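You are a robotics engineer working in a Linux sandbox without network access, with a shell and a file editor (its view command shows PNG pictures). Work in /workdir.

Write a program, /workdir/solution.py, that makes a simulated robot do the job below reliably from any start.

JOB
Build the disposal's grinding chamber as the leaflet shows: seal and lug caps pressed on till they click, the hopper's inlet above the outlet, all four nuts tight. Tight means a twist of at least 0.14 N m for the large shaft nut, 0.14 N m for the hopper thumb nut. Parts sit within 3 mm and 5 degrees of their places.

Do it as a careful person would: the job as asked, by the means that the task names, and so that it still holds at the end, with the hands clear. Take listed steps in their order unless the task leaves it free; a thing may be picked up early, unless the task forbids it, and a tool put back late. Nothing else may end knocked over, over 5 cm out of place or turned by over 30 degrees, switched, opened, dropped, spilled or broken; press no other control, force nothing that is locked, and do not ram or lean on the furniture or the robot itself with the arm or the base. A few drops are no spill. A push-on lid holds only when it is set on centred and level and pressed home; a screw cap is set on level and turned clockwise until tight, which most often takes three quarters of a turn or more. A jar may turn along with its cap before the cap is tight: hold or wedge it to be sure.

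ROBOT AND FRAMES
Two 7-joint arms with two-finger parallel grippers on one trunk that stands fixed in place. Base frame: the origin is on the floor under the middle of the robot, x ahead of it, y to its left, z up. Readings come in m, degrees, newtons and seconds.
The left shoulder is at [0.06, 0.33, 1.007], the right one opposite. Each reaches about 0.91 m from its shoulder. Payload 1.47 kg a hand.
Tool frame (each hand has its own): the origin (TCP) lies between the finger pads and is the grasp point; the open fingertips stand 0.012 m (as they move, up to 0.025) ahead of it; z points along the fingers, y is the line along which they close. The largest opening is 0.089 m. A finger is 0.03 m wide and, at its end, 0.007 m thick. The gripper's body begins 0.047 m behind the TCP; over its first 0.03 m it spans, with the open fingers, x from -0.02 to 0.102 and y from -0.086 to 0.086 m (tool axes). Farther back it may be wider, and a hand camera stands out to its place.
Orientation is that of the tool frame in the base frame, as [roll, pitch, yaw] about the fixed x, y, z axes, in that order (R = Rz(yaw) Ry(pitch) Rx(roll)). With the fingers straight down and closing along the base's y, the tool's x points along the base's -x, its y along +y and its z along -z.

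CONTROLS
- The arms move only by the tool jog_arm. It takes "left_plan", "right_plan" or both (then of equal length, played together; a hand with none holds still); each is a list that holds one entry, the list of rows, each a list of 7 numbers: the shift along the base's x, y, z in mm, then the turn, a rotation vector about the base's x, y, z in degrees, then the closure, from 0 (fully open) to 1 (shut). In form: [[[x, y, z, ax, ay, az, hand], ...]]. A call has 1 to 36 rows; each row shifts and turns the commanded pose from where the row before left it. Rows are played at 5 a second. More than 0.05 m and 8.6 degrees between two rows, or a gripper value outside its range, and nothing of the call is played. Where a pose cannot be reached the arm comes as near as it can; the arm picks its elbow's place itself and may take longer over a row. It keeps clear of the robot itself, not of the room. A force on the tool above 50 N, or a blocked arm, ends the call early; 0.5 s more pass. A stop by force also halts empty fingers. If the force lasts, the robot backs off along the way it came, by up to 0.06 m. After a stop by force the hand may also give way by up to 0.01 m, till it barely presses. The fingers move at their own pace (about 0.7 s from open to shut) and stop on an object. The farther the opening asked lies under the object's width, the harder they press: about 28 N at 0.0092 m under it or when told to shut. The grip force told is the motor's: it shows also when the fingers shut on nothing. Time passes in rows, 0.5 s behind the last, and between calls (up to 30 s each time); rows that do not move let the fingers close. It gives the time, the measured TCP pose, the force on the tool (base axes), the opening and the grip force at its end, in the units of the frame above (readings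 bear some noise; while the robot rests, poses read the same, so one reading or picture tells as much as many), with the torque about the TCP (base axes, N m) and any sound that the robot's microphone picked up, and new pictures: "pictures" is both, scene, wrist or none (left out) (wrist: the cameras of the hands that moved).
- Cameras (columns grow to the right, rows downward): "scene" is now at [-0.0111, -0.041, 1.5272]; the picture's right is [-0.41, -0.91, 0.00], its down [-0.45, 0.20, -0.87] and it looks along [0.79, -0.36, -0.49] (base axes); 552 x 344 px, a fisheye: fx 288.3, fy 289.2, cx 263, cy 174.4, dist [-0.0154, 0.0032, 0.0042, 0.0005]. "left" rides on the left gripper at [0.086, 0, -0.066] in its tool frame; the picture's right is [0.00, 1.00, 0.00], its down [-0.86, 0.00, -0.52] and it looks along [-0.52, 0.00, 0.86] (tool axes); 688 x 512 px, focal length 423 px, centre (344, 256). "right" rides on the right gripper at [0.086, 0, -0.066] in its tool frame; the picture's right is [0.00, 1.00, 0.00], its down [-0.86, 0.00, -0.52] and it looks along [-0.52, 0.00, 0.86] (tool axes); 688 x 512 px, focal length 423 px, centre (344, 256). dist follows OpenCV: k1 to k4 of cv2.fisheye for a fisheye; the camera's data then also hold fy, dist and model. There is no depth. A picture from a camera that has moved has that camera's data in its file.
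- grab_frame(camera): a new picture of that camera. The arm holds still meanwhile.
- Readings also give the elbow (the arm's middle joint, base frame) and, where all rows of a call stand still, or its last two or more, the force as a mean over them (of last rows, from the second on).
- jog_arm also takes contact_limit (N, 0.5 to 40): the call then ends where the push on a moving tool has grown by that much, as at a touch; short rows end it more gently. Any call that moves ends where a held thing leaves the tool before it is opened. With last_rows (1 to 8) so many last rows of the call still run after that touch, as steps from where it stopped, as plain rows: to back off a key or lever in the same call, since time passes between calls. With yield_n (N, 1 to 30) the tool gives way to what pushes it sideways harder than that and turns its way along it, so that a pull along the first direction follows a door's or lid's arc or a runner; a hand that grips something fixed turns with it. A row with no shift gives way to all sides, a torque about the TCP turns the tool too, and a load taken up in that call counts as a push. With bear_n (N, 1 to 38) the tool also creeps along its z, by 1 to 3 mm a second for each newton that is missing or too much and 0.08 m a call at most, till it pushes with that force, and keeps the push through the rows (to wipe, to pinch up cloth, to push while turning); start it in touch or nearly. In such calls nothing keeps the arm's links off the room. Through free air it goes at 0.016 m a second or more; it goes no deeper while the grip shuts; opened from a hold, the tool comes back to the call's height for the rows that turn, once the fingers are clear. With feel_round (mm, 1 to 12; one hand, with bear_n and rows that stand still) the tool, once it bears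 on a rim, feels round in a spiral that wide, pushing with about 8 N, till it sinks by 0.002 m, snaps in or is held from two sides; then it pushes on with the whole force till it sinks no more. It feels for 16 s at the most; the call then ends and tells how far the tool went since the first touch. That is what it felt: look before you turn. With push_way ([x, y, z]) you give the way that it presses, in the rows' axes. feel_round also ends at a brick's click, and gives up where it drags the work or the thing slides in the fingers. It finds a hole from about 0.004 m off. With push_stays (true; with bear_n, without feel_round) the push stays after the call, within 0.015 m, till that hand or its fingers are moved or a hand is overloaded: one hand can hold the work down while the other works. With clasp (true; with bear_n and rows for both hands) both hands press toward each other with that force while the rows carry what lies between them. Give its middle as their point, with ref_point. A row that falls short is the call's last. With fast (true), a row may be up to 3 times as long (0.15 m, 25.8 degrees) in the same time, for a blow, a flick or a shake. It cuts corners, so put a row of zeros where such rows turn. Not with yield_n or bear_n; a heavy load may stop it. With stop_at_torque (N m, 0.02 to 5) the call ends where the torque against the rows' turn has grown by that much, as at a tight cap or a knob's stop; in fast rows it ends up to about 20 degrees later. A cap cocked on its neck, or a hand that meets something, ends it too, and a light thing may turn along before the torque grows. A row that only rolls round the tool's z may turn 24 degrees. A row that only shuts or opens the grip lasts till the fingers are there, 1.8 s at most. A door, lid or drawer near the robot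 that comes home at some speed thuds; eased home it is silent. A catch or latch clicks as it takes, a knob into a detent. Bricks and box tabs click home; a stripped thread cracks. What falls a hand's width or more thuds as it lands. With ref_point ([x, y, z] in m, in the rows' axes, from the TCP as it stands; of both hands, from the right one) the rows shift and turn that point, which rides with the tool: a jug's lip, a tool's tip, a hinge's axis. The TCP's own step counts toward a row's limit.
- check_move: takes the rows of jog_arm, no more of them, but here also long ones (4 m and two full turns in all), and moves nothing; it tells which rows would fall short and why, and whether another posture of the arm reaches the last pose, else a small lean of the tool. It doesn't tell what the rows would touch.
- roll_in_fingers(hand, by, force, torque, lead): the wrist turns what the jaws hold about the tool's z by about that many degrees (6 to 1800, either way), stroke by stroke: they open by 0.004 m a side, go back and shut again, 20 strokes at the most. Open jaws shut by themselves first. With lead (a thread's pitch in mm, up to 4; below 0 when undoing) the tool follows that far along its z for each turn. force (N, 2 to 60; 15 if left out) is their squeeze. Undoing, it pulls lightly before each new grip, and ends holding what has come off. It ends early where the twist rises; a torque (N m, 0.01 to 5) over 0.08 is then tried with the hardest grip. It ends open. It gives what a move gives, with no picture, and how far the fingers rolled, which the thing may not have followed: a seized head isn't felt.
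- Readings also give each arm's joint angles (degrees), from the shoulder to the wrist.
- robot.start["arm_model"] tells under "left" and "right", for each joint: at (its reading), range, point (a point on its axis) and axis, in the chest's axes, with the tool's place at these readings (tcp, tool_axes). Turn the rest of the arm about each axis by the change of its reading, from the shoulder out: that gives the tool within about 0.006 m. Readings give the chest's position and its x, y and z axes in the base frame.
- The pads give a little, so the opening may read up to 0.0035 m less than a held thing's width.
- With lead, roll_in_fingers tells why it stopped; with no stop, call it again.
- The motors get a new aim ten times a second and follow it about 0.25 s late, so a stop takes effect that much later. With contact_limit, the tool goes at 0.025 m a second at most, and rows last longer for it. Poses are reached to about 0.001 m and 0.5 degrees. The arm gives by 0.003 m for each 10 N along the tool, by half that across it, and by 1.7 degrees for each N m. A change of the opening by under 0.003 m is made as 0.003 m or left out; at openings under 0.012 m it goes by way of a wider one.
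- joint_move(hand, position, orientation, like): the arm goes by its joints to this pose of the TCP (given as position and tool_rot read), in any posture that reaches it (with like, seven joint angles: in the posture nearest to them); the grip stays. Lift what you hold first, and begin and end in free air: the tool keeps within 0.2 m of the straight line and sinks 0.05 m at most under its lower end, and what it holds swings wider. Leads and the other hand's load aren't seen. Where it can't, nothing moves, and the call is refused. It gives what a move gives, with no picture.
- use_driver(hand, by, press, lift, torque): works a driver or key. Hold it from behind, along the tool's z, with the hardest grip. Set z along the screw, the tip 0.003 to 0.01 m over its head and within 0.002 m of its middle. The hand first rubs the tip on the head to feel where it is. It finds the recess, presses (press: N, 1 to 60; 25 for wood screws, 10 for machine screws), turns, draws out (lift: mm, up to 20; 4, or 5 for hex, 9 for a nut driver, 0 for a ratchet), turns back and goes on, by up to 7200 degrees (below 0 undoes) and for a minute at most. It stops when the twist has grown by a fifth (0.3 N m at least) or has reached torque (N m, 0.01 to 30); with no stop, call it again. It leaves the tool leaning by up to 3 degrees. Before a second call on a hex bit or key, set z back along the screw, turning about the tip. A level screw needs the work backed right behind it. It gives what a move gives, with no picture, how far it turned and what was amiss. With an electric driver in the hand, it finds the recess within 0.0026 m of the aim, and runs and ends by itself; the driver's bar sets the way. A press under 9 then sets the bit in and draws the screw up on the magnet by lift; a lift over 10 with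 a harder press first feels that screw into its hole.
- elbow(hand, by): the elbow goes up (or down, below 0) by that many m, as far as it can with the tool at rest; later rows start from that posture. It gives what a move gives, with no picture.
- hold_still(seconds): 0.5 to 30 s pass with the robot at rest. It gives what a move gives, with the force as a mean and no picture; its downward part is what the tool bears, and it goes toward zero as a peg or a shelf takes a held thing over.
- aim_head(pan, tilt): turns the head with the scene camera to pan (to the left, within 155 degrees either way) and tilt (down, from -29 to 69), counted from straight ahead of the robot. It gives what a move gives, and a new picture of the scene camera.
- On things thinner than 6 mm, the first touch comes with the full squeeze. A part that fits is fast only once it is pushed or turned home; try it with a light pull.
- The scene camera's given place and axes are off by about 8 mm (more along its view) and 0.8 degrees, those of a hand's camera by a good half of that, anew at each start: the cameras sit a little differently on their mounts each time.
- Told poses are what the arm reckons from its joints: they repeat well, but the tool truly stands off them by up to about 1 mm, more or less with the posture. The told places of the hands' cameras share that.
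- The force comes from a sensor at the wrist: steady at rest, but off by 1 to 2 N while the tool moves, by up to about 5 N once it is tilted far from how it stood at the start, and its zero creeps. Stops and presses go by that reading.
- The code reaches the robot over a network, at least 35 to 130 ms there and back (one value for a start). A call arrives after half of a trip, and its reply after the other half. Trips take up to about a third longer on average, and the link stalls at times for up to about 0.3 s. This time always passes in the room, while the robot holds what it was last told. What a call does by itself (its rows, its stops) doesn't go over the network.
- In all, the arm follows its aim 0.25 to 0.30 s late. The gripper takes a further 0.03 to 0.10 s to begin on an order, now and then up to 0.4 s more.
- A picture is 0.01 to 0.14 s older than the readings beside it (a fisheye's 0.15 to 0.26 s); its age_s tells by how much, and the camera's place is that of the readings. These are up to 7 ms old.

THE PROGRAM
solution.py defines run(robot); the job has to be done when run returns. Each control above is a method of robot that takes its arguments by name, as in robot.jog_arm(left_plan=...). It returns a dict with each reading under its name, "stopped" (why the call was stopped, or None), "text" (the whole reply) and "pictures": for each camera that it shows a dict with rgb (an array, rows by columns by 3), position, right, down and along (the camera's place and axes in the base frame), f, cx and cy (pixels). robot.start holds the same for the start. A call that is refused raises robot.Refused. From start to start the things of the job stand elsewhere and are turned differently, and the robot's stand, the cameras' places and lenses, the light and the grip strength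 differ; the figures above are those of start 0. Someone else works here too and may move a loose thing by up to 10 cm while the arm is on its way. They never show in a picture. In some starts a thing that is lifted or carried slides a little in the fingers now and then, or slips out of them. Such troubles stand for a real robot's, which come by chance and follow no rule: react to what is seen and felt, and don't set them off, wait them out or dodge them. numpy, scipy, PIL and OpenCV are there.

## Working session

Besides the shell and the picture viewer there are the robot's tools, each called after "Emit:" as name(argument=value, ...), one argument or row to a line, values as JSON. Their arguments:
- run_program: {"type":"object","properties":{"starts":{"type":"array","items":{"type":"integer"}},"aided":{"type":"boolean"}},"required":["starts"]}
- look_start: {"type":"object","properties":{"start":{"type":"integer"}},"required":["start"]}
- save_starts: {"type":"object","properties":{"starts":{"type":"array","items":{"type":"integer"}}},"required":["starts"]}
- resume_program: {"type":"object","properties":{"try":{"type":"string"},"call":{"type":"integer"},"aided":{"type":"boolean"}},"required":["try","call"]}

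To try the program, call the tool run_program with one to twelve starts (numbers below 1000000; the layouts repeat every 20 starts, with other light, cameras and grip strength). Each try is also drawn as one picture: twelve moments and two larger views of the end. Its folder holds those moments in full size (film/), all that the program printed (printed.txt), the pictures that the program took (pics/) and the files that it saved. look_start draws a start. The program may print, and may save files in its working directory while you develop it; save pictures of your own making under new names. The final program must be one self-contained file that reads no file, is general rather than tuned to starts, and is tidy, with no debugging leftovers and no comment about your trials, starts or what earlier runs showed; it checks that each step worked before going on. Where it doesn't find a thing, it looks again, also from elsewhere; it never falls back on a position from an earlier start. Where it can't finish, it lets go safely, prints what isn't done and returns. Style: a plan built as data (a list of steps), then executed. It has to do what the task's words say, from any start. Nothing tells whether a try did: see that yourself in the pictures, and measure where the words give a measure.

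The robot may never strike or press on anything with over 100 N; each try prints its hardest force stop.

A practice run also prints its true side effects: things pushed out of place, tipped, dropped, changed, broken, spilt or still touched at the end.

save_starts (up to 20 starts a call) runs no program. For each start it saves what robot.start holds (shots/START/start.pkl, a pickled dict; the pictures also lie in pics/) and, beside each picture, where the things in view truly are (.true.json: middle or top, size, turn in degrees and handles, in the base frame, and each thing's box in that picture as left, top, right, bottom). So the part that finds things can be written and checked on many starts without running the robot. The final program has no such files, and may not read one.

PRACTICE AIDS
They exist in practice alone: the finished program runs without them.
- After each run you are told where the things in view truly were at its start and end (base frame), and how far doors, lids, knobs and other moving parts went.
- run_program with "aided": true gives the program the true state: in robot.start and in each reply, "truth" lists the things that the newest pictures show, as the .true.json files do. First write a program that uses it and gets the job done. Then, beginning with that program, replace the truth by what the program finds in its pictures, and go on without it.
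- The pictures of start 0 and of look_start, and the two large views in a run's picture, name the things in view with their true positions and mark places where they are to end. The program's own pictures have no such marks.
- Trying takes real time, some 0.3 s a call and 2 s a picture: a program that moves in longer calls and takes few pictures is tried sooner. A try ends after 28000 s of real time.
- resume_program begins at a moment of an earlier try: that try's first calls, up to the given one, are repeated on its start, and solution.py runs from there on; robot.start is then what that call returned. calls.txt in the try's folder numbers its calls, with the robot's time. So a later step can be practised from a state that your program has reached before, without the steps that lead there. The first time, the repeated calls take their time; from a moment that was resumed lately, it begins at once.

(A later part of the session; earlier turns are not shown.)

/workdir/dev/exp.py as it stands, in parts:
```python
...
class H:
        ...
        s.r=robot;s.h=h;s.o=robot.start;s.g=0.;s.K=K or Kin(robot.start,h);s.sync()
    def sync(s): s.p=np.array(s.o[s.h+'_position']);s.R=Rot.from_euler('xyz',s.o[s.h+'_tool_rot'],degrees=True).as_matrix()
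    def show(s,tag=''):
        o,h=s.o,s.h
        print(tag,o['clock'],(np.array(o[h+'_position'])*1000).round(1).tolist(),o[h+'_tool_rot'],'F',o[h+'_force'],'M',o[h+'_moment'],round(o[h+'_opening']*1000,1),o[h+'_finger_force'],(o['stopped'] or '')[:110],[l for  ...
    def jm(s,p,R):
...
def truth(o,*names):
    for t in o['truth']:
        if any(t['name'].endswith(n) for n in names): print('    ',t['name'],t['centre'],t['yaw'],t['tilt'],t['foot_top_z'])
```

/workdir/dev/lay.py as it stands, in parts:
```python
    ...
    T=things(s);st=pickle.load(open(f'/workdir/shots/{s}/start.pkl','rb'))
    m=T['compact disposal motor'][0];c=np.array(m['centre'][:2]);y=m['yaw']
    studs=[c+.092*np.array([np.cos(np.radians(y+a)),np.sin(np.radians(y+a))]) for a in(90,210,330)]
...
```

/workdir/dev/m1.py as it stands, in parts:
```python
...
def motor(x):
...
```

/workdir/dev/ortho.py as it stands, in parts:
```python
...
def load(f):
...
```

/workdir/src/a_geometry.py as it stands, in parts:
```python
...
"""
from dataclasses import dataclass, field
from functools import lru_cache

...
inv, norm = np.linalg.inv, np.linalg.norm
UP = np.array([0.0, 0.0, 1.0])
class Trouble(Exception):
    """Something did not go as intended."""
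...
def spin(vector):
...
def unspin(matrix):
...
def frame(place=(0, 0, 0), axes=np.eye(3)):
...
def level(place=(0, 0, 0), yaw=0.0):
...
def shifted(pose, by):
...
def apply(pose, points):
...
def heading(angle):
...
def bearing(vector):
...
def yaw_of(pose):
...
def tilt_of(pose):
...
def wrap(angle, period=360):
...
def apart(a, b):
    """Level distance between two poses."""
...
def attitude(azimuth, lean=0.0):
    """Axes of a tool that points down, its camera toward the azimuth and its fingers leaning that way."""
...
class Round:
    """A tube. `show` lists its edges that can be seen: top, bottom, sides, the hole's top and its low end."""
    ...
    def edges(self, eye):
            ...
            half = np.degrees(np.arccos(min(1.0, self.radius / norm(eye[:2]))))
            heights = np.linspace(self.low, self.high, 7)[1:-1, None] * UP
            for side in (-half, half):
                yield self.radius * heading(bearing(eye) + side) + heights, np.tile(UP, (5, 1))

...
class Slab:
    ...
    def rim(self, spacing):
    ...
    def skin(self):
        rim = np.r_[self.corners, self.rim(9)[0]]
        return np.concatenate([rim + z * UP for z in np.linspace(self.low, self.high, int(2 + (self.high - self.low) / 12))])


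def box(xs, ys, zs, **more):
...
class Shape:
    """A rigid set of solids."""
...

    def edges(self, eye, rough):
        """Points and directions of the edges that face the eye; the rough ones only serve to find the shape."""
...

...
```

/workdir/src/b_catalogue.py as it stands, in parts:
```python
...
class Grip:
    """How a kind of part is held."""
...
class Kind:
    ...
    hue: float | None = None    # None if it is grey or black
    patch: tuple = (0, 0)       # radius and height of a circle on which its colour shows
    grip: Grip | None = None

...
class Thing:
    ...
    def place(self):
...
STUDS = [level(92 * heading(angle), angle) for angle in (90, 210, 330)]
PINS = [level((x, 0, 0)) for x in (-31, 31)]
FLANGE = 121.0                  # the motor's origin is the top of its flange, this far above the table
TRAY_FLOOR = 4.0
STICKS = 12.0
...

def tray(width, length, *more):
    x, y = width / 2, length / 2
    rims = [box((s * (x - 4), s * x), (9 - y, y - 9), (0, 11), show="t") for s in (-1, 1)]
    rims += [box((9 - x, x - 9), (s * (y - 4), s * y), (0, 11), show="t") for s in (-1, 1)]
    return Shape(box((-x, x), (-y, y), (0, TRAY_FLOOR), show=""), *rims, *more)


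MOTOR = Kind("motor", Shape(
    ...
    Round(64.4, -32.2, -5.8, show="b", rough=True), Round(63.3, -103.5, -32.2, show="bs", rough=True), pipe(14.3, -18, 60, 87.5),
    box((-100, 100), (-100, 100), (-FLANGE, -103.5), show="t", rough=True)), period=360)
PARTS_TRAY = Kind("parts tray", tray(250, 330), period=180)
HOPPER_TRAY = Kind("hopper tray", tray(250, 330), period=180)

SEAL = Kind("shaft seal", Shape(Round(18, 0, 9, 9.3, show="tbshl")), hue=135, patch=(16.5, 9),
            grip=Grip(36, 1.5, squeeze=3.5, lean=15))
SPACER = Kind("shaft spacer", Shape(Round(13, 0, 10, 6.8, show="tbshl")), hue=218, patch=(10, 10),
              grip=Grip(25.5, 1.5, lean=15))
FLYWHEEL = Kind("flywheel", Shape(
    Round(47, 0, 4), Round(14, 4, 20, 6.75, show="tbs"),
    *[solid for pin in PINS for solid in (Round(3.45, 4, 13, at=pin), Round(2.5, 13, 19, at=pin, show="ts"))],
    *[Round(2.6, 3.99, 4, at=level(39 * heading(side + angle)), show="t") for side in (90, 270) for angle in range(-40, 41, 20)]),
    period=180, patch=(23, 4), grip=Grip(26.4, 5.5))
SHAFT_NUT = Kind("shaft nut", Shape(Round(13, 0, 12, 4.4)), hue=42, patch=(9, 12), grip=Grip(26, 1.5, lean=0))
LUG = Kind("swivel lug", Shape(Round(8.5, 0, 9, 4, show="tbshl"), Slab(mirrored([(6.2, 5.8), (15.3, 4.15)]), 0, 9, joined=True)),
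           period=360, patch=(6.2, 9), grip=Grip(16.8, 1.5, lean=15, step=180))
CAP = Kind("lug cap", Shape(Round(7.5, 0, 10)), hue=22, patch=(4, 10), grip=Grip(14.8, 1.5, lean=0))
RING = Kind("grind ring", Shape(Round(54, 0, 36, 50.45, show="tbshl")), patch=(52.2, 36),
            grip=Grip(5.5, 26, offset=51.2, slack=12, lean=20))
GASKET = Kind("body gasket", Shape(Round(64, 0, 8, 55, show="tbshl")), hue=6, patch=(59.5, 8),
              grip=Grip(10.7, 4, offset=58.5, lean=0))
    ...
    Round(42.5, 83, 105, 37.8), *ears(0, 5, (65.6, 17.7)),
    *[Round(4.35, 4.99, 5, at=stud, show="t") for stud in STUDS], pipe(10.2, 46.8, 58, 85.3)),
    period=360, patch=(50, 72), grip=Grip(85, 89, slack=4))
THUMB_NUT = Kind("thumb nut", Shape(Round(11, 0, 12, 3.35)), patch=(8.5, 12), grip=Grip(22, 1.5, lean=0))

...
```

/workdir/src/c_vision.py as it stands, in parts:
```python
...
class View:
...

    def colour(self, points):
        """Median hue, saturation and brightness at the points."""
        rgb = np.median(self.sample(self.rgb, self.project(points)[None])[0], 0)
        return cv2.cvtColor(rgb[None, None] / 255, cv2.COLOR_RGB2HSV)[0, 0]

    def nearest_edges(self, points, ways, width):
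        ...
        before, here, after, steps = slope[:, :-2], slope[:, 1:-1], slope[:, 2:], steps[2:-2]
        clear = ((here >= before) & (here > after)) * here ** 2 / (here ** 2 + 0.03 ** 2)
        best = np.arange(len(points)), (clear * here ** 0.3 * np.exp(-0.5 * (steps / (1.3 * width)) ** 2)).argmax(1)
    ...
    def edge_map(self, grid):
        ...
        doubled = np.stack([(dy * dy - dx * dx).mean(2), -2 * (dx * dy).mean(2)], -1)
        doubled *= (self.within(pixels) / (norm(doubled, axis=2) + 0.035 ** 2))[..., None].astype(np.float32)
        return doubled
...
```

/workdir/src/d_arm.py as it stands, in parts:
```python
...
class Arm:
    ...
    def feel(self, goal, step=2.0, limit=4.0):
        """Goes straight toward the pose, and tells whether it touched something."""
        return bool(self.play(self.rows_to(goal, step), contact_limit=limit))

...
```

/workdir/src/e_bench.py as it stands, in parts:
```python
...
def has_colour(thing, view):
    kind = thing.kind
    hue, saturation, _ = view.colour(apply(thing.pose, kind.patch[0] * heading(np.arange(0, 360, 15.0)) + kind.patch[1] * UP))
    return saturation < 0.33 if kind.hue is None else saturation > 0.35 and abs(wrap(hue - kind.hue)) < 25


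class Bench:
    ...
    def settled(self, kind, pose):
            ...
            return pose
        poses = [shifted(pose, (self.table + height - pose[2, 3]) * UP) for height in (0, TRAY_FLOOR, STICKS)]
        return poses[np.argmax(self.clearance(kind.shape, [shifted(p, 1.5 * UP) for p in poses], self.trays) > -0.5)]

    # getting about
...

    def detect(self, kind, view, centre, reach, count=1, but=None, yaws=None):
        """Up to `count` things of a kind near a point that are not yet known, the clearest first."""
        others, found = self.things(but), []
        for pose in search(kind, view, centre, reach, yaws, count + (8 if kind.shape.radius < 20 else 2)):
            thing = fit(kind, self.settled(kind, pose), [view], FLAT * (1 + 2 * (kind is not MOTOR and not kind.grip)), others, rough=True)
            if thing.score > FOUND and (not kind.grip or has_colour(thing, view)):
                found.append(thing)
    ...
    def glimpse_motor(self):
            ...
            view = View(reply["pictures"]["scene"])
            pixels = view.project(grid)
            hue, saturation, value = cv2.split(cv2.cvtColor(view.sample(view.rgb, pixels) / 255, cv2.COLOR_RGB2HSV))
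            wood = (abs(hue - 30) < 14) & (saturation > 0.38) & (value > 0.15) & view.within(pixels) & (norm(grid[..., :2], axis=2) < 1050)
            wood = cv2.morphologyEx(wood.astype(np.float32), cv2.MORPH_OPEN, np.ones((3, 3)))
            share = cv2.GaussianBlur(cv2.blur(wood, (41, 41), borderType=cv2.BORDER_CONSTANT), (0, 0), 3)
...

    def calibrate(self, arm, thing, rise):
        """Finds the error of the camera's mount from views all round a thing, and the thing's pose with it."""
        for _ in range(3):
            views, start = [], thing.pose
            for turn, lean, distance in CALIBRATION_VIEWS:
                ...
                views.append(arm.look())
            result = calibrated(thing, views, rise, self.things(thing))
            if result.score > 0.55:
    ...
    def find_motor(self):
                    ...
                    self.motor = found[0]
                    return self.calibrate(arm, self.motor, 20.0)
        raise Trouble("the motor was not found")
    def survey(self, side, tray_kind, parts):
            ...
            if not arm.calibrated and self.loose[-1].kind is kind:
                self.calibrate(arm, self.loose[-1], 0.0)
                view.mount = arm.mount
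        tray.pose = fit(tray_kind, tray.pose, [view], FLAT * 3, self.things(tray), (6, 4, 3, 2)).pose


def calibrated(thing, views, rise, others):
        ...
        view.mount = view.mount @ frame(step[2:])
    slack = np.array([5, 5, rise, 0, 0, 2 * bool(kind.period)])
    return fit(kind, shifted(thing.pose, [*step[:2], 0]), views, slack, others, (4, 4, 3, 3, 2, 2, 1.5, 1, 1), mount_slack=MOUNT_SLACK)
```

View /tmp/m.png

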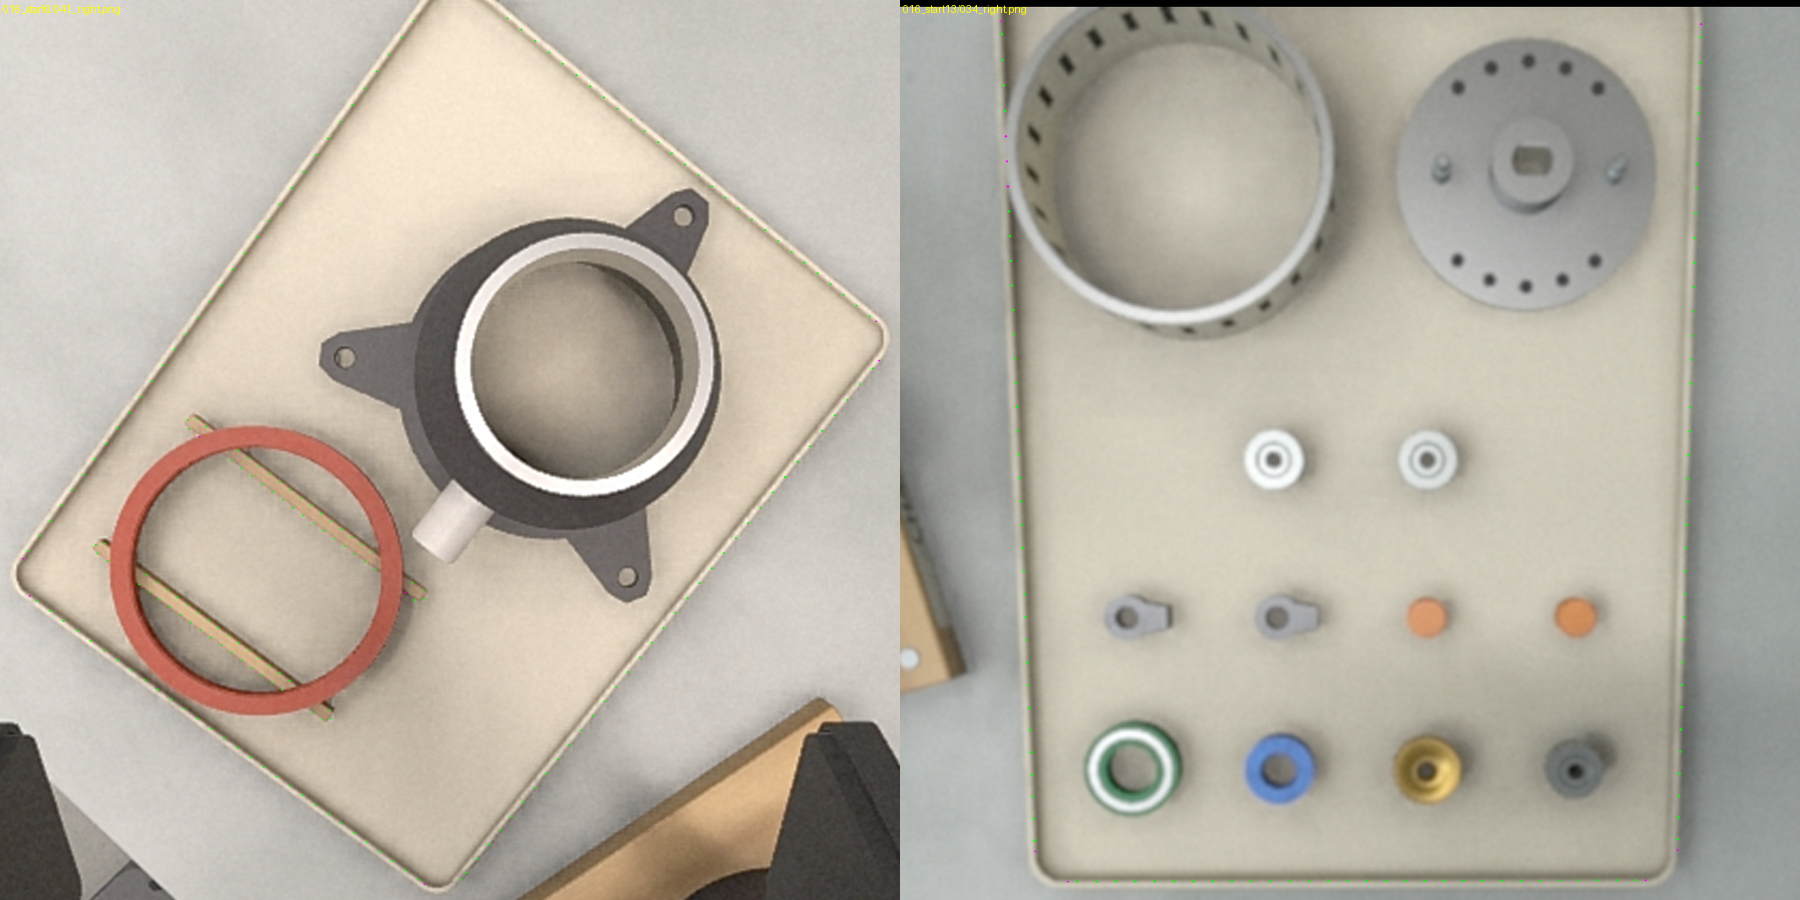

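```bash
cd /workdir/src && python3 - <<'E'
def sub(f,*pairs):
    s=open(f).read()
    for a,b in pairs:
        assert a in s,(f,a)
        s=s.replace(a,b)
    open(f,'w').write(s)
sub('a_geometry.py',
('from dataclasses import dataclass, field\n','from copy import copy\nfrom dataclasses import dataclass\n'),
('''            heights = np.linspace(self.low, self.high, 7)[1:-1, None] * UP
''','''            heights = np.linspace(self.low, self.high, 7 + int((self.high - self.low) / 4))[1:-1, None] * UP
'''),('np.tile(UP, (5, 1))','np.tile(UP, (len(heights), 1))'),
('''        rim = np.r_[self.corners, self.rim(9)[0]]
        return np.concatenate([rim + z * UP for z in np.linspace(self.low, self.high, int(2 + (self.high - self.low) / 12))])''',
'''        rim = np.r_[self.corners, self.rim(3 + norm(self.sides, axis=1).max() / 15)[0]]
        return np.concatenate([rim + z * UP for z in np.linspace(self.low, self.high, int(2 + (self.high - self.low) / 15))])'''),
('''    def edges(self, eye, rough):''','''    def placed(self, pose):
        """Its solids, moved to a pose."""
        for solid in map(copy, self.solids):
            solid.at = pose @ solid.at
            solid.back = inv(solid.at)
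            yield solid

    def edges(self, eye, rough):'''))
sub('b_catalogue.py',
('''    patch: tuple = (0, 0)       # radius and height of a circle on which its colour shows
''','''    face: tuple = (0, 0, 0)     # inner radius, outer radius and height of a face that shows its colour
    likes: tuple = (0,)         # turns after which it looks nearly the same
'''),
('''def tray(width, length, *more):
    x, y = width / 2, length / 2
    rims = [box((s * (x - 4), s * x), (9 - y, y - 9), (0, 11), show="t") for s in (-1, 1)]
    rims += [box((9 - x, x - 9), (s * (y - 4), s * y), (0, 11), show="t") for s in (-1, 1)]
    return Shape(box((-x, x), (-y, y), (0, TRAY_FLOOR), show=""), *rims, *more)
''','''def mark(radius, height, at=np.eye(4)):
    """A circle that is drawn on a face."""
    return Round(radius, height - 0.01, height, at=at, show="t")


TRAY = [box((-125, 125), (-165, 165), (0, TRAY_FLOOR), show=""),
        *[box((121 * s, 124 * s), (-155, 155), (0, 11), show="t") for s in (-1, 1)],
        *[box((-115, 115), (160.5 * s, 163.5 * s), (0, 11), show="t") for s in (-1, 1)]]
RACK = np.array([-35.5, -90.0, STICKS])     # the middle of the two sticks on the hopper's tray
'''),
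('rough=True)), period=360)','rough=True)), period=360, likes=(0, 120, 240))'),
('''Kind("parts tray", tray(250, 330), period=180)''','''Kind("parts tray", Shape(*TRAY), period=180)'''),
('''Kind("hopper tray", tray(250, 330), period=180)''','''Kind("hopper tray", Shape(*TRAY, *[
    box((-65, 65), (y - 2.8, y + 2.8), (TRAY_FLOOR - STICKS, 0), at=level(RACK), show="t") for y in (-35, 35)]), period=180, likes=(0, 180))'''),
('Round(18, 0, 9, 9.3, show="tbshl")), hue=135, patch=(16.5, 9)','Round(18, 0, 9, 9.6, show="tbshl"), mark(15.5, 9), mark(12.9, 9)), hue=135, face=(10, 17.5, 9)'),
('patch=(10, 10)','face=(8, 12, 10)'),('patch=(23, 4)','face=(16, 44, 4)'),('patch=(9, 12)','face=(6, 12, 12)'),('patch=(6.2, 9)','face=(5, 7.5, 9)'),
('patch=(4, 10)','face=(1, 6, 10)'),('patch=(52.2, 36)','face=(51.5, 53, 36)'),('patch=(59.5, 8)','face=(57, 62, 8)'),('patch=(50, 72)','face=(39, 41.5, 105), likes=(0, 120, 240)'),
('Shape(Round(11, 0, 12, 3.35)), patch=(8.5, 12)','Shape(Round(11, 0, 11.4, 3.35, show="bs"), Round(10.4, 11.4, 12, 3.35, show="th"), mark(6.5, 12)),\n                 face=(4.5, 9.5, 12)'),
('Round(2.6, 3.99, 4, at=level(39 * heading(side + angle)), show="t")','mark(2.6, 4, level(39 * heading(side + angle)))'),
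('Round(4.35, 4.99, 5, at=stud, show="t")','mark(4.35, 5, stud)'),
('Grip(5.5, 26, offset=51.2, slack=12, lean=20)','Grip(5.5, 24.5, offset=51.2, slack=11, lean=15)'),
('Grip(36, 1.5, squeeze=3.5, lean=15)','Grip(36, 1.5, squeeze=3.5, lean=0)'))
sub('c_vision.py',('(here ** 2 + 0.03 ** 2)','(here ** 2 + 0.02 ** 2)'),('+ 0.035 ** 2','+ 0.025 ** 2'),
('''    def colour(self, points):
        """Median hue, saturation and brightness at the points."""
        rgb = np.median(self.sample(self.rgb, self.project(points)[None])[0], 0)
        return cv2.cvtColor(rgb[None, None] / 255, cv2.COLOR_RGB2HSV)[0, 0]
''','''    def colours(self, grid):
        """Hue, saturation and brightness at a grid of points."""
        return cv2.split(cv2.cvtColor(self.sample(self.rgb, self.project(grid)) / 255, cv2.COLOR_RGB2HSV))
'''))
sub('e_bench.py',
('''    kind = thing.kind
    hue, saturation, _ = view.colour(apply(thing.pose, kind.patch[0] * heading(np.arange(0, 360, 15.0)) + kind.patch[1] * UP))
    return saturation < 0.33 if kind.hue is None else saturation > 0.35 and abs(wrap(hue - kind.hue)) < 25
''','''    inner, outer, height = thing.kind.face
    face = np.linspace(inner, outer, 6)[:, None, None] * heading(np.arange(0, 360, 15.0)) + height * UP
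    hue, saturation, _ = view.colours(apply(thing.pose, face))
    if thing.kind.hue is None:
        return np.mean(saturation > 0.33) < 0.3
    return np.mean((saturation > (0.4 if thing.kind.hue < 60 else 0.25)) & (abs(wrap(hue - thing.kind.hue)) < 30)) > 0.3
'''),
('''            thing = fit(kind, self.settled(kind, pose), [view], FLAT * (1 + 2 * (kind is not MOTOR and not kind.grip)), others, rough=True)
''','''            slack = [3, 3, 4 * (kind.shape.radius > 40), 0, 0, 4 * bool(kind.period)]
            thing = max((fit(kind, self.settled(kind, pose @ level(yaw=turn)), [view], slack, others, rough=True)
                         for turn in kind.likes), key=lambda t: t.score)
'''),
('''        poses = [shifted(pose, (self.table + height - pose[2, 3]) * UP) for height in (0, TRAY_FLOOR, STICKS)]
        return poses[np.argmax(self.clearance(kind.shape, [shifted(p, 1.5 * UP) for p in poses], self.trays) > -0.5)]
''','''        height = 0.0
        for tray in self.trays:
            local = apply(inv(tray.pose), pose[:3, 3])
            if (abs(local[:2]) < (125, 165)).all():
                racked = tray.kind is HOPPER_TRAY and kind.shape.radius > 40 and norm(local[:2] - RACK[:2]) < 30
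                height = STICKS if racked else TRAY_FLOOR
        return shifted(pose, (self.table + height - pose[2, 3]) * UP)
'''),
('''            pixels = view.project(grid)
            hue, saturation, value = cv2.split(cv2.cvtColor(view.sample(view.rgb, pixels) / 255, cv2.COLOR_RGB2HSV))
            wood = (abs(hue - 30) < 14) & (saturation > 0.38) & (value > 0.15) & view.within(pixels) & (norm(grid[..., :2], axis=2) < 1050)
''','''            hue, saturation, value = view.colours(grid)
            wood = (abs(hue - 30) < 14) & (saturation > 0.38) & (value > 0.15)
            wood &= view.within(view.project(grid)) & (norm(grid[..., :2], axis=2) < 1050)
'''),
('def calibrate(self, arm, thing, rise)','def calibrate(self, arm, thing)'),('calibrated(thing, views, rise, ','calibrated(thing, views, '),('[5, 5, rise, ','[5, 5, 10, '),
('self.motor, 20.0)','self.motor)'),('self.loose[-1], 0.0)','self.loose[-1])'),('views, start = [], thing.pose','views = []'),
('''        tray.pose = fit(tray_kind, tray.pose, [view], FLAT * 3, self.things(tray), (6, 4, 3, 2)).pose
''','''        tray.pose = fit(tray_kind, level((*tray.place[:2], self.table), yaw_of(tray.pose)), [view], FLAT, self.things(tray), (6, 4, 3, 2)).pose

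    def assembly(self):
        """The motor with all that is fitted to it, as one kind of thing."""
        solids = [solid for thing in (self.motor, *self.fitted) for solid in thing.shape.placed(inv(self.motor.pose) @ thing.pose)]
        return Kind(MOTOR.name, Shape(*solids), period=360, likes=MOTOR.likes)

    def relocate(self, thing, arm=None):
        """Finds a thing anew, first where it was and then farther off."""
        moving = (self.motor, *self.fitted) if thing is self.motor else (thing,)
        kind = self.assembly() if thing is self.motor else thing.kind
        for turn, offset in ((0, (0, 0, 0)), (50, (0, 0, 0)), (0, (-120, 150, 0)), (0, (-120, -150, 0)), (0, (120, 0, 0))):
            centre = thing.place + offset
            view = self.overlook(centre, arm, 330 if thing is self.motor else 410, turn)[1]
            if found := self.detect(kind, view, centre, 150, but=moving):
                if thing is self.motor:
                    return self.move_motor(found[0].pose)
                thing.pose = found[0].pose
                return None
        raise Trouble(f"the {thing.kind.name} was not found")
'''),('but=None, yaws=None','but=(), yaws=None'),('self.things(but), []','self.things(*but), []'))
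E
cat > f_work.py <<'E'

# ---------------------------------------------------------------- moving parts about

REACH_MARGIN = 8.0
HOVER = 8.0
AZIMUTHS = np.arange(0, 360, 15.0)


def grasp(grip, azimuth, lean, side=0):
    """The pose of the tool on a part, in the part's frame."""
    axes, lean = attitude(azimuth, lean), np.radians(lean)
    end = side * grip.offset * axes[:, 1] + (grip.tips + FINGER * np.sin(lean)) * UP + 4 * np.tan(lean) * heading(azimuth)
    return frame(end - fingertips(grip.width) * axes[:, 2], axes)


@dataclass
class Route:
    """How to take a part to a pose: the tool's pose on the part, in the part's frame, when it takes it and when it lets go."""
    cost: float
    arm: Arm = None
    take: np.ndarray = None
    give: np.ndarray = None


class Mover(Bench):
    def strain(self, arm, tools, opening, lift, obstacles):
        """How awkward each pose of the tool is; infinite where it can't be reached or the hand has no room."""
        tools = np.array(tools)
        joints, fine = arm.solve(tools)
        fine &= arm.reaches([shifted(t, lift * UP + REACH_MARGIN * heading(arm.radial(t[:3, 3]))) for t in tools])
        costs = np.full(len(tools), np.inf)
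        if fine.any():
            tools, roll = tools[fine], abs(joints[fine, 6])
            gaps = self.clearance(hand_kind(round(opening), True).shape, [shifted(t, 2.5 * UP) for t in tools], obstacles, 4.0)
            aside = arm.outward * (tools[:, :3, :3] @ WRIST) @ heading(arm.radial(tools[0, :3, 3]) + 90)
            costs[fine] = np.where(gaps > 1.5, 3 * (4 - gaps), np.inf) + 0.02 * roll + 0.1 * (roll - 120).clip(0) + 0.1 * aside.clip(0)
        return costs

    def route(self, part, goal, lift, most_lean, azimuth=None, start=None, arms=None):
        """The easiest way to take a part to the goal pose, with the camera at a given azimuth there if that matters."""
        grip, start = part.kind.grip, part.pose if start is None else start
        starts = np.arange(0, 360, grip.step)
        ends = starts if azimuth is None else np.array([azimuth - yaw_of(goal)])
        misfit = np.where(abs(wrap(starts[:, None] - ends, part.kind.period)) > 1, np.inf, 0) if part.kind.period else 0
        others, opening, best = self.things(part), min(grip.width + grip.slack, FULL_OPENING), Route(np.inf)
        for arm in arms or self.arms:
            if max(norm(pose[:2, 3] - arm.shoulder[:2]) for pose in (start, goal)) > 880:
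                continue
            for lean in np.arange(0, most_lean + 1, 5):
                base = lean + 40 * (not arm.calibrated) + 5 * (arm is not self.active)
                for side in ((-1, 1) if grip.offset else (0,)) if base < best.cost else ():
                    takes, gives = ([grasp(grip, a, lean, side) for a in angles] for angles in (starts, ends))
                    taking = self.strain(arm, start @ takes, opening, 40, [*others, Thing(part.kind, start)])
                    if np.isfinite(taking).any():
                        costs = base + misfit + taking[:, None] + self.strain(arm, goal @ gives, opening - 2, lift, others)
                        i, j = np.unravel_index(costs.argmin(), costs.shape)
                        if costs[i, j] < best.cost:
                            best = Route(costs[i, j], arm, takes[i], gives[j])
        return best

    def free_spots(self, part):
        """Places on the trays where a part can be set down, the easiest to reach first."""
        spots = [apply(tray.pose, np.array([x, y, TRAY_FLOOR])) for tray in self.trays
                 for x in range(-90, 91, 30) for y in range(-120, 121, 30)]
        if part.shape.radius > 55:
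            spots += [apply(tray.pose, RACK) for tray in self.trays if tray.kind is HOPPER_TRAY]
        room = Shape(Round(min(part.shape.radius, 70) + 2, 2, 30), Round(min(part.shape.radius + 25, 70), 9, 30))
        spots = [spot for spot in spots if self.clearance(room, level(spot), self.things(part))[0] > 0
                 and all(norm(spot[:2] - other.place[:2]) > part.shape.radius + 15 for other in self.loose if other is not part)]
        return sorted(spots, key=lambda spot: norm(spot - self.nearest_arm(spot).shoulder) + 0.3 * norm(spot - part.place))

    def bring(self, part, goal, lift, azimuth=None):
        """Takes up a part so that it can be put at the goal; if one grasp won't do, it is first set down nearer."""
        for _ in range(3):
            route = self.route(part, goal, lift, part.kind.grip.lean, azimuth)
            if route.arm:
                if self.pick(part, route):
                    return route.arm
                continue
            stage, route = self.staging(part, goal, lift, azimuth)
            if self.pick(part, route):
                self.set_down(route.arm, stage)
        raise Trouble(f"the {part.kind.name} could not be taken up")

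    def staging(self, part, goal, lift, azimuth):
        spots = self.free_spots(part)
        for spot in spots[:3] + spots[3::6]:
            options = []
            for yaw in np.arange(0, part.kind.period or 1, 30):
                stage = level(spot, yaw_of(goal) + yaw)
                if self.clearance(part.shape, shifted(stage, 2 * UP), self.things(part))[0] > 1:
                    onward = self.route(part, goal, lift, part.kind.grip.lean, azimuth, stage)
                    if onward.arm and (first := self.route(part, stage, 40, 25)).arm:
                        options.append((first.cost + onward.cost, stage, first))
            if options:
                return min(options, key=lambda option: option[0])[1:]
        raise Trouble(f"the {part.kind.name} is out of reach")

    def spot(self, part, view, reach):
        """Updates the pose of a loose part from a picture, and tells whether it is still about where it was."""
        yaw = yaw_of(part.pose)
        found = self.detect(part.kind, view, part.place, reach, but=(part,), yaws=yaw + np.arange(-6, 7, 3) * bool(part.kind.period))
        if found and abs(wrap(yaw_of(found[0].pose) - yaw)) < 15:
            print("  spot", (found[0].place - part.place).round(2), round(wrap(yaw_of(found[0].pose) - yaw), 1), round(found[0].score, 2))
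            part.pose = found[0].pose
            return True
        return False

    def pick(self, part, route):
        """Takes a part up, unless it is no longer where it was."""
        arm, grip = route.arm, part.kind.grip
        print("PICK", part.kind.name, arm.side, "cost", round(route.cost, 1), "lean", round(180 - tilt_of(route.take)), "az",
              round(yaw_of(part.pose @ route.take)), float(arm.readings["clock"]))
        if not arm.calibrated:
            self.calibrate(arm, part if part.shape.radius > 40 else self.motor)
        height = part.shape.high - grip.tips + 14
        self.travel(arm, self.aloft(arm, part.pose @ route.take))
        arm.open_to(grip.width + grip.slack)
        if self.spot(part, arm.look(), 12):
            arm.glide(shifted(part.pose @ route.take, max(height, 40) * UP))
            if not arm.feel(shifted(part.pose @ route.take, height * UP), 4) and self.spot(part, arm.look(), 8):
                goal = part.pose @ route.take
                arm.glide(shifted(goal, (height - 10) * UP), 5)
                if arm.feel(goal):
                    print("  touched", (arm.pose[:3, 3] - goal[:3, 3]).round(1))
                    arm.rise(1.0)
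                if arm.pose[2, 3] < goal[2, 3] + 4:
                    arm.open_to(grip.width - grip.squeeze)
                    print("  grip", round(arm.opening, 1), arm.reading("finger_force"), arm.reading("force"), (arm.pose[:3, 3] - goal[:3, 3]).round(1))
                    if abs(arm.opening - grip.width) < 2.8:
                        arm.load, arm.hold = part, inv(shifted(goal, (arm.pose[2, 3] - goal[2, 3]) * UP)) @ goal @ inv(route.give)
                        arm.rise(40)
                        self.gauge(arm, arm.look())
                        return True
                    arm.open_to(grip.width + grip.slack)
                arm.rise(height)
        self.relocate(part)
        return False

    def gauge(self, arm, view):
        """Measures how the part sits in the fingers."""
        part = arm.load
        axes, turns = spin(yaw_of(arm.pose) * UP), bool(part.kind.period)
        firm = fit(part.kind, part.pose, [view], [0.7, 0.4, 0.3, 0.4, 0.4, 1.5 * turns], self.things(part), (3, 2, 1.5, 1, 1), axes)
        slid = fit(part.kind, part.pose, [view], [3, 1, 4, 3, 8, 3 * turns], self.things(part), (8, 6, 4, 3, 2, 1.5, 1, 1), axes)
        for name, t in (("firm", firm), ("slid", slid)):
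            print("  " + name, ((t.place - part.place) @ axes).round(2), (unspin(t.pose[:3, :3] @ part.pose[:3, :3].T) @ axes).round(1), round(t.score, 2), end="")
        print()
        best = slid if slid.score > firm.score + 0.1 else firm
        if best.score < 0.3:
            raise Trouble(f"the {part.kind.name} does not show in the fingers")
        part.pose, arm.hold = best.pose, inv(arm.pose) @ best.pose

    def let_go(self, arm, height=30.0):
        grip = arm.load.kind.grip
        arm.load = None
        arm.open_to(grip.width + grip.slack - 2)
        arm.rise(height, 6)

    def set_down(self, arm, pose):
        goal = pose @ inv(arm.hold)
        self.travel(arm, shifted(goal, 40 * UP))
        arm.glide(shifted(goal, 15 * UP), 6)
        arm.feel(shifted(goal, -3 * UP))
        self.let_go(arm)

E
cat > g_build.py <<'E'

# ---------------------------------------------------------------- the steps

TIGHT = 0.16                    # N m; the job asks for 0.14
SHAFT_GRIP = Grip(12.4, 12, slack=16)


@dataclass
class Survey:
    """Find a tray to one side of the motor, and its parts."""
    side: float
    tray: Kind
    parts: list

    def __str__(self):
        return f"finding the {self.tray.name}"

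    def do(self, builder):
        builder.survey(self.side, self.tray, self.parts)


@dataclass
class Chore:
    """Something that is done to the motor as a whole."""
    text: str
    do: object

    def __str__(self):
        return self.text


@dataclass
class Mount:
    """Put a part on. Heights count from its seat, which is given in the frame of the motor or of the fitted `guide`."""
    kind: Kind
    seat: np.ndarray
    entry: float                # the height at which it begins to slide over something
    rests: float = 0.0          # the height up to which it may stay before it is pressed, screwed or let fall
    guide: Kind = MOTOR
    press: float | None = None  # the opening of the fingers that press it home
    pitch: float = 0.0          # of its thread
    drop: float = 0.0           # the height at which the fingers have to let it go

    def __str__(self):
        return f"fitting a {self.kind.name}"

    def do(self, builder):
        builder.mount(self)


class Builder(Mover):
    home = None

    def guide(self, step):
        return next(thing for thing in (self.motor, *self.fitted) if thing.kind is step.guide)

    def seat(self, step):
        return self.guide(step).pose @ step.seat if step.guide.period else frame(self.guide(step).place, self.motor.pose[:3, :3]) @ step.seat

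    def track(self, step, view):
        """Updates the pose of the guide from a picture, and tells whether it is still where it was."""
        guide = self.guide(step)
        seen = fit(guide.kind, guide.pose, [view], [1, 1, 0.7, 0, 0, bool(guide.kind.period)], self.things(guide), (4, 3, 2, 1.5, 1, 1))
        print("  track", guide.kind.name, (seen.place - guide.place).round(2), round(wrap(yaw_of(seen.pose) - yaw_of(guide.pose)), 2), round(seen.score, 2))
        if seen.score < 0.4:
            return False
        if guide is self.motor:
            self.move_motor(seen.pose)
        guide.pose = seen.pose
        return True

    def mount(self, step):
        for _ in range(4):
            part = min((t for t in self.loose if t.kind is step.kind), key=lambda t: apart(t.pose, self.motor.pose))
            try:
                seat = self.seat(step)
                stroke = self.stroke(self.arms[1], step, part) if step.pitch else (None, None)
                arm = self.bring(part, shifted(seat, step.drop * UP), step.entry + HOVER - step.drop, stroke[1])
                self.insert(arm, step)
                if step.pitch:
                    self.screw(arm, step, *stroke)
                self.let_go(arm, 0 if step.press is not None else 30)
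                if step.press is not None:
                    self.press(arm, step)
                self.confirm(arm, step, part)
                self.loose.remove(part)
                self.fitted.append(part)
                return
            except Trouble as trouble:
                print(f"{step}: {trouble}")
                raise
        raise Trouble("it did not work")

    def insert(self, arm, step):
        part = arm.load
        self.travel(arm, shifted(self.seat(step), (step.entry + HOVER) * UP) @ inv(arm.hold))
        for _ in range(3):
            view = arm.look()
            self.gauge(arm, view)
            if not self.track(step, view):
                raise Trouble("the motor is not where it was")
            seat = self.seat(step)
            goal = seat @ inv(arm.hold)
            arm.glide(shifted(goal, (step.entry + 3) * UP), 4)
            arm.feel(shifted(goal, (step.drop - 3) * UP), 1.8)
            print("  down", (part.place - seat[:3, 3]).round(2), arm.reading("force"))
            if part.place[2] > seat[2, 3] + step.rests + 2:
                arm.play([arm.row()] * 3, bear_n=8, feel_round=3, push_way=[0, 0, -1])
                print("  felt", (part.place - seat[:3, 3]).round(2), arm.reading("force"), arm.readings["text"].splitlines()[-3:])
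                if part.place[2] > seat[2, 3] + step.rests:
                    arm.feel(shifted(arm.pose, (seat[2, 3] + step.drop - 3 - part.place[2]) * UP), 1.8)
            if part.place[2] <= seat[2, 3] + step.rests + 2:
                return
            arm.rise(seat[2, 3] + step.entry + HOVER - part.place[2], 4)
        raise Trouble("it does not go on")

    def press(self, arm, step):
        top = shifted(self.seat(step), step.kind.shape.high * UP)[:3, 3]
        goal = frame(top + fingertips(step.press) * UP, attitude(yaw_of(arm.pose)))
        arm.glide(shifted(goal, (step.rests + 5) * UP), 6)
        arm.open_to(step.press)
        for force in (24, 36):
            arm.feel(shifted(goal, -2 * UP), 1.5)
            clicked = arm.heard("snap", "click")
            arm.play([arm.row()] * 12, bear_n=force)
            clicked |= arm.heard("snap", "click")
            print("  press", clicked, (arm.pose[:3, 3] - goal[:3, 3]).round(1), arm.reading("force"))
            arm.glide(shifted(goal, 6 * UP), 4)
            if clicked:
                break
        arm.open_to(step.kind.grip.width + 10)
        arm.rise(20)

    def stroke(self, arm, step, part):
        """The azimuths between which the hand can turn a nut on its seat."""
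        seat, grip = self.seat(step), step.kind.grip
        azimuths = arm.radial(seat[:3, 3]) + np.arange(-178, 179, 4)
        tools = [frame(seat[:3, 3]) @ grasp(grip, azimuth, 0) for azimuth in azimuths]
        free = np.isfinite(self.strain(arm, tools, grip.width + 6, 0, self.things(part)))
        runs = np.flatnonzero(np.diff(np.r_[0, free, 0])).reshape(-1, 2)
        if not len(runs) or np.diff(runs).max() < 4:
            raise Trouble("the hand has no room to turn it")
        first, last = runs[np.diff(runs).argmax()]
        middle, half = (azimuths[first] + azimuths[last - 1]) / 2, min(90, (azimuths[last - 1] - azimuths[first]) / 2)
        return middle - half, middle + half

    def screw(self, arm, step, low, high):
        grip, part, seat = step.kind.grip, arm.load, self.seat(step)
        count = int((high - low) / 23) + 1
        angle = (high - low) / count
        lead, wide, axis = step.pitch * angle / 360 * UP, grip.width + 5, part.place.copy()

        def onward(opening):
            return [arm.row(-lead, -angle * UP, opening)] * count + [arm.row(opening=opening)]

        def again(opening):
            return [arm.row(opening=wide), *[arm.row(lead, angle * UP, wide)] * count, arm.row(opening=wide),
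                    arm.row(opening=opening), *onward(opening)]

        zero = arm.reading("moment")[2]
        arm.play([arm.row(-0.5 * UP), *onward(arm.asked)])
        arm.load, turned, tight = None, high - low, 0
        while tight < 2:
            if turned > 360 * (4 + 2 * step.rests / step.pitch):
                raise Trouble("the nut does not get tight")
            axis[2] = seat[2, 3] + 0.5 + max(0, step.rests - 2 - step.pitch * turned / 360)
            rows = [arm.row(opening=wide), *arm.rows_to(frame(axis) @ grasp(grip, low, 0), 5)]
            rows = [[*row[:6], rows[0][6]] for row in rows]
            twist = abs(arm.reading("moment")[2] - zero)
            opening, strokes = (grip.width - 12, 1) if twist > 0.06 else (grip.width - 4, (ROWS - 3 - len(rows)) // len(again(wide)))
            arm.asked = opening
            if stopped := arm.play(rows + again(opening) * max(1, strokes) + [arm.row()] * 2):
                raise Trouble(stopped)
            turned += (high - low) * max(1, strokes)
            twist = abs(arm.reading("moment")[2] - zero)
            tight += twist >= TIGHT and opening < grip.width - 10
            print(f"[{turned:.0f} {twist:.3f} z{arm.pose[2, 3] - fingertips(grip.width) - seat[2, 3]:.1f} w{arm.opening:.1f} F{arm.reading('force').round(0)} J{arm.reading('joint angles')[6]:.0f}]", end="")
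        print(" stroke", round(high - low))
        arm.load = part

    def confirm(self, arm, step, part):
        """Checks in a picture that the part is on its seat."""
        view, seat = arm.look(), self.seat(step)
        slack = [0.5, 0.5, 4, 0, 0, 3 * bool(part.kind.period)]
        seen = fit(part.kind, seat, [view], slack, self.things(part), (5, 4, 3, 2, 1.5, 1, 1))
        print("  CONFIRM", (seen.place - seat[:3, 3]).round(2), round(wrap(yaw_of(seen.pose) - yaw_of(seat)), 1), round(seen.score, 2))
        part.pose = frame((*seen.place[:2], seat[2, 3]), seen.pose[:3, :3])

    # the motor as a whole

    def needs(self, motor):
        """The poses of the tools that are the hardest to reach, for a pose of the motor."""
        nuts = [(self.arms[1], motor @ stud @ shifted(grasp(THUMB_NUT.grip, 0, 0), 35 * UP)) for stud in STUDS]
        arm = self.nearest_arm(next(t for t in self.loose if t.kind is GASKET).place)
        return nuts + [(arm, frame(motor[:3, 3] + 45 * UP) @ grasp(GASKET.grip, arm.radial(motor[:3, 3]) - 90, 0, 1))]

    def comfortable(self, motors, margin):
        fine = np.ones(len(motors), bool)
        for column in zip(*map(self.needs, motors)):
            arm = column[0][0]
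            places = [pose[:3, 3] + (REACH_MARGIN + margin) * heading(arm.radial(pose[:3, 3])) for _, pose in column]
            fine &= arm.reaches([frame(place, attitude(arm.radial(place))) for place in places])
        return fine

    def draw_motor(self):
        """Pulls the motor by its shaft until the hands reach all its studs."""
        self.home = self.motor.place.copy()
        for _ in range(3):
            if self.comfortable([self.motor.pose], 2)[0]:
                return
            back = bearing(-self.motor.place)
            shifts = np.array([far * heading(back + aside) for far in range(15, 181, 5) for aside in range(-60, 61, 6)])
            shifts = shifts[self.comfortable([shifted(self.motor.pose, shift) for shift in shifts], 10)]
            if not len(shifts):
                break
            base = Shape(*[solid for solid in MOTOR.shape.solids if solid.rough])
            gaps = np.min([self.clearance(base, [shifted(self.motor.pose, share * shift + 8 * UP) for shift in shifts],
                                          self.things(self.motor), 8) for share in (0.5, 1)], 0)
            best = (norm(shifts, axis=1) + 15 * (8 - gaps)).argmin()
            print("DRAW", shifts[best].round(), gaps[best])
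            self.pull(self.arms[1], shifts[best])
        raise Trouble("the motor's studs are out of reach")

    def pull(self, arm, shift):
        tools = [frame(self.motor.place) @ grasp(SHAFT_GRIP, bearing(shift) + side * turn, lean)
                 for lean in range(0, 31, 5) for turn in (90, 105, 120, 135) for side in (-1, 1)]
        costs = self.strain(arm, tools, SHAFT_GRIP.width + SHAFT_GRIP.slack, 50, self.things()) + np.arange(len(tools))
        if not np.isfinite(costs).any():
            raise Trouble("the motor is out of reach")
        on_shaft = inv(self.motor.pose) @ tools[costs.argmin()]
        self.travel(arm, shifted(self.motor.pose @ on_shaft, 50 * UP))
        arm.open_to(SHAFT_GRIP.width + SHAFT_GRIP.slack)
        if self.track(Mount(MOTOR, np.eye(4), 0), arm.look()) and not arm.feel(self.motor.pose @ on_shaft, 4):
            arm.open_to(0)
            arm.glide(shifted(arm.pose, shift * (1 + 2 / norm(shift))), 4)
            print("  pulled", arm.reading("force"), arm.opening)
            arm.open_to(SHAFT_GRIP.width + SHAFT_GRIP.slack)
            self.move_motor(shifted(self.motor.pose, shift))
        arm.rise(50)
        self.relocate(self.motor, arm)
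        print("  motor", (self.motor.place - self.home).round(1), round(yaw_of(self.motor.pose), 1))

    def return_motor(self):
        """Pushes the motor back to where it stood, low on its body so that it can't tip."""
        arm = self.arms[1]
        for _ in range(3):
            way = (self.home - self.motor.place) * (1, 1, 0)
            print("RETURN", way.round(1), round(yaw_of(self.motor.pose), 1))
            if norm(way) < 25:
                return
            ahead, axes = way / norm(way), attitude(bearing(way), 80)
            touch = frame(self.motor.place + (60 - FLANGE) * UP - 62 * ahead - fingertips(26) * axes[:, 2], axes)
            arm.open_to(26)
            self.travel(arm, shifted(touch, -65 * ahead))
            if arm.feel(shifted(touch, 15 * ahead), 4):
                print("  touch", (arm.pose[:3, 3] - touch[:3, 3]).round(1))
                arm.glide(shifted(arm.pose, way + 5 * ahead), 4)
                print("  pushed", arm.reading("force"))
                self.move_motor(shifted(self.motor.pose, way))
            arm.glide(shifted(arm.pose, -65 * ahead), 12)
            self.relocate(self.motor, arm)
        raise Trouble("the motor is not back in its place")

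    def clear_hands(self):
        for arm in self.arms:
            self.rest(arm)


# ---------------------------------------------------------------- the plan

PLAN = [
    Chore("finding the motor", Builder.find_motor),
    Survey(-90, PARTS_TRAY, [(RING, 1), (FLYWHEEL, 1), (SEAL, 1), (SPACER, 1), (SHAFT_NUT, 1), (CAP, 2), (LUG, 2), (THUMB_NUT, 3)]),
    Survey(90, HOPPER_TRAY, [(GASKET, 1), (HOPPER, 1)]),
    Chore("drawing the motor within reach", Builder.draw_motor),
    Mount(SEAL, level(), entry=50, rests=9, press=21),
    Mount(SPACER, level(9 * UP), entry=41),
    Mount(FLYWHEEL, level(19 * UP), entry=31),
    Mount(SHAFT_NUT, level(39 * UP), entry=11, rests=9.5, pitch=1.25),
    *[Mount(LUG, shifted(pin, 4 * UP), entry=15, guide=FLYWHEEL) for pin in PINS],
    *[Mount(CAP, shifted(pin, 13.5 * UP), entry=5.5, rests=2.5, guide=FLYWHEEL, press=0) for pin in PINS],
    Mount(RING, level(), entry=51),
    Mount(GASKET, level(), entry=51, rests=32.5, drop=32, guide=RING),
    Mount(HOPPER, level(8 * UP), entry=43),
    *[Mount(THUMB_NUT, shifted(stud, 13 * UP), entry=13, rests=7, pitch=1.0) for stud in STUDS],
    Chore("pushing the motor back to its place", Builder.return_motor),
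    Chore("clearing the hands", Builder.clear_hands),
]


def run(robot):
    builder = Builder(robot)
    for number, step in enumerate(PLAN):
        try:
            step.do(builder)
        except Trouble as trouble:
            print(f"Stopped while {step}: {trouble}.")
            print("Not done: " + "; ".join(map(str, PLAN[number:])) + ".")
            return
    print("The grinding chamber is built.")
E
cat > /workdir/dev/mock.py <<'E'
"""kinematic dry run of the whole plan with perfect vision"""
import lib
from lib import *
from lay import things
NAMES={'compact disposal motor':MOTOR,'shaft spacer':SPACER,'flywheel':FLYWHEEL,'swivel lug':LUG,'grind ring':RING,'body gasket':GASKET,'hopper':HOPPER,'shaft seal':SEAL,'large shaft nut':SHAFT_NUT,'lug cap':CAP,'hopper thumb nut':THUMB_NUT}
OFF={MOTOR:(0,1.5),HOPPER:(0,8.4),LUG:(3.5,0)}
def world(s):
    out=[]
    for n,L in things(s).items():
        for t in L:
            if n in NAMES:
                k=NAMES[n];z=861 if k is MOTOR else t['foot_top_z'][0]*1000
                out.append(Thing(k,level((t['centre'][0]*1000,t['centre'][1]*1000,z),t['yaw'])@level(-np.r_[OFF.get(k,(0,0)),0])))
    seal=[t for t in out if t.kind is SEAL][0];gas=[t for t in out if t.kind is GASKET][0]
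    out+=[Thing(PARTS_TRAY,seal.pose@level((85,117,-4))),Thing(HOPPER_TRAY,gas.pose@level(-RACK))]
    return out
class Robot:
    class Refused(Exception): pass
    def __init__(s,n):
        s.start=pickle.load(open(f'/workdir/shots/{n}/start.pkl','rb'));s.o=dict(s.start);s.calls=0;s.b=None;s.worst=(99,'')
    def put(s,h,T):
        arm=s.b.arms[h=='right'];q,ok=arm.solve(T)
        if not ok[0] and abs(q[0,6])<ROLL_LIMIT-1: print('   UNREACHABLE',h,T[:3,3],q[0].round())
        s.o=dict(s.o);s.o[h+'_position']=T[:3,3]/1000;s.o[h+'_tool_rot']=Rotation.from_matrix(T[:3,:3]).as_euler('xyz',degrees=True);s.o[h+'_joint angles']=q[0];s.o['text']='heard: snap';s.calls+=1;s.o['stopped']=None;return s.o
    def joint_move(s,hand,position,orientation,like):
        arm=s.b.arms[hand=='right'];q0=arm.reading('joint angles');R,p,_,_=arm.forward(q0+np.linspace(0,1,25)[:,None]*(np.array(like)-q0));Ts=np.array([frame(b,a) for a,b in zip(R,p)])
        if s.b.motor:
            g=s.b.clearance(hand_kind(round(arm.opening),True).shape,Ts,s.b.things(arm.load),60).min()
            if arm.load: g=min(g,s.b.clearance(arm.load.shape,Ts@arm.hold,s.b.things(arm.load),60).min())
            if g<25: print('   LOW SWING',hand,round(g),Ts[0,:3,3],position)
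        return s.put(hand,frame(np.array(position)*1000,Rotation.from_euler('xyz',orientation,degrees=True).as_matrix()))
    def jog_arm(s,left_plan=None,right_plan=None,**k):
        h='left' if left_plan else 'right';rows=(left_plan or right_plan)[0];arm=s.b.arms[h=='right'];T=arm.pose;assert len(rows)<=36;Ts=[]
        for r in rows: T=frame(T[:3,3]+r[:3],spin(r[3:6])@T[:3,:3]);Ts.append(T)
        if s.b.motor and 'contact_limit' not in k and norm(rows[0][:3])>13:
            g=s.b.clearance(hand_kind(round(arm.opening),True).shape,Ts[1:] or Ts,s.b.things(arm.load),60).min()
            if arm.load: g=min(g,s.b.clearance(arm.load.shape,np.array(Ts)@arm.hold,s.b.things(arm.load),60).min())
            if g<3: print('   CLOSE GLIDE',h,round(g),Ts[0][:3,3],T[:3,3])
        s.put(h,T);w=(1-rows[-1][6])*89
        near=[t for t in s.b.loose if apart(t.pose,T)<t.kind.grip.offset+15 and T[2,3]<t.place[2]+t.shape.high+22]
        s.o[h+'_opening']=max([w]+[t.kind.grip.width for t in near[:1]])/1000
        s.o[h+'_moment']=[0,0,.2*(abs(rows[-3][5] if len(rows)>3 else 0)+abs(rows[-4][5] if len(rows)>3 else 0)>5)]
        if 'contact_limit' in k and abs(rows[0][2])<.1: s.o['stopped']='touch'
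        return s.o
    def hold_still(s,seconds): s.calls+=1;return s.o
class Dry(Builder):
    def track(s,*a): return True
    def spot(s,*a): return True
    def gauge(s,*a): pass
    def relocate(s,t,arm=None): s.overlook(t.place,arm,330)
    def confirm(s,arm,step,part): part.pose=s.seat(step)
    def calibrate(s,arm,t): arm.calibrated=True;print('   CALIBRATE',arm.side)
Arm.look=lambda s:None
import builtins;P=builtins.print
def quiet(*a,**k):
    t=str(a[0]) if a else ''
    if t.startswith('PICK'): P(a[1].split()[-1]+':%s%d/%d'%(a[2][0],a[6],a[4]),end=' ')
    elif t.startswith(' stroke'): P('~%d'%a[1],end=' ')
    elif t.startswith(('   ','DRAW','fitting','RETURN')): P(*a,end='; ')
builtins.print=quiet
for n in map(int,sys.argv[1:]):
    r=Robot(n);b=r.b=Dry(r);W=world(n);b.motor=[t for t in W if t.kind is MOTOR][0];b.trays=W[-2:];b.loose=[t for t in W if t.kind.grip];b.arms[1].calibrated=True;b.arms[0].calibrated=n!=6
    t=time.time();P('\n==',n,end=' ')
    try:
        for step in PLAN[3:]: step.do(b)
    except Trouble as e: P('TROUBLE',step,e)
    P(round(time.time()-t),'s')
E
cd /workdir/dev && python3 mock.py 1 14
```

```text
== 1 seal:l0/5 spacer:l0/0 flywheel:r0/6 nut:r0/1 ~180 lug:r0/2    CLOSE GLIDE right 3 [447.12   8.04 966.81] [447.12   8.04 933.48]; lug:r0/2 cap:r0/1 cap:r0/1 ring:r0/1 gasket:r0/5 hopper:l0/11 nut:l0/8 ~72 fitting a thumb nut: the thumb nut is out of reach; TROUBLE fitting a thumb nut the thumb nut is out of reach
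6 s

== 14 DRAW [-140.   -9.    0.] 8.0; seal:r0/0 spacer:r0/0 flywheel:r0/1 nut:r0/2 ~180 lug:r0/9    CLOSE GLIDE right 3 [606.19 -29.03 966.81] [606.19 -29.03 933.48]; lug:r0/1 cap:r0/0 cap:r0/0 ring:r0/1 gasket:l0/10 hopper:l5/12 nut:r0/11 ~72 nut:r0/2 ~72 nut:r0/11 ~72 RETURN [139.7   9.5   0. ] -167.0; RETURN [ 0. -0.  0.] -167.0; 5 s
```

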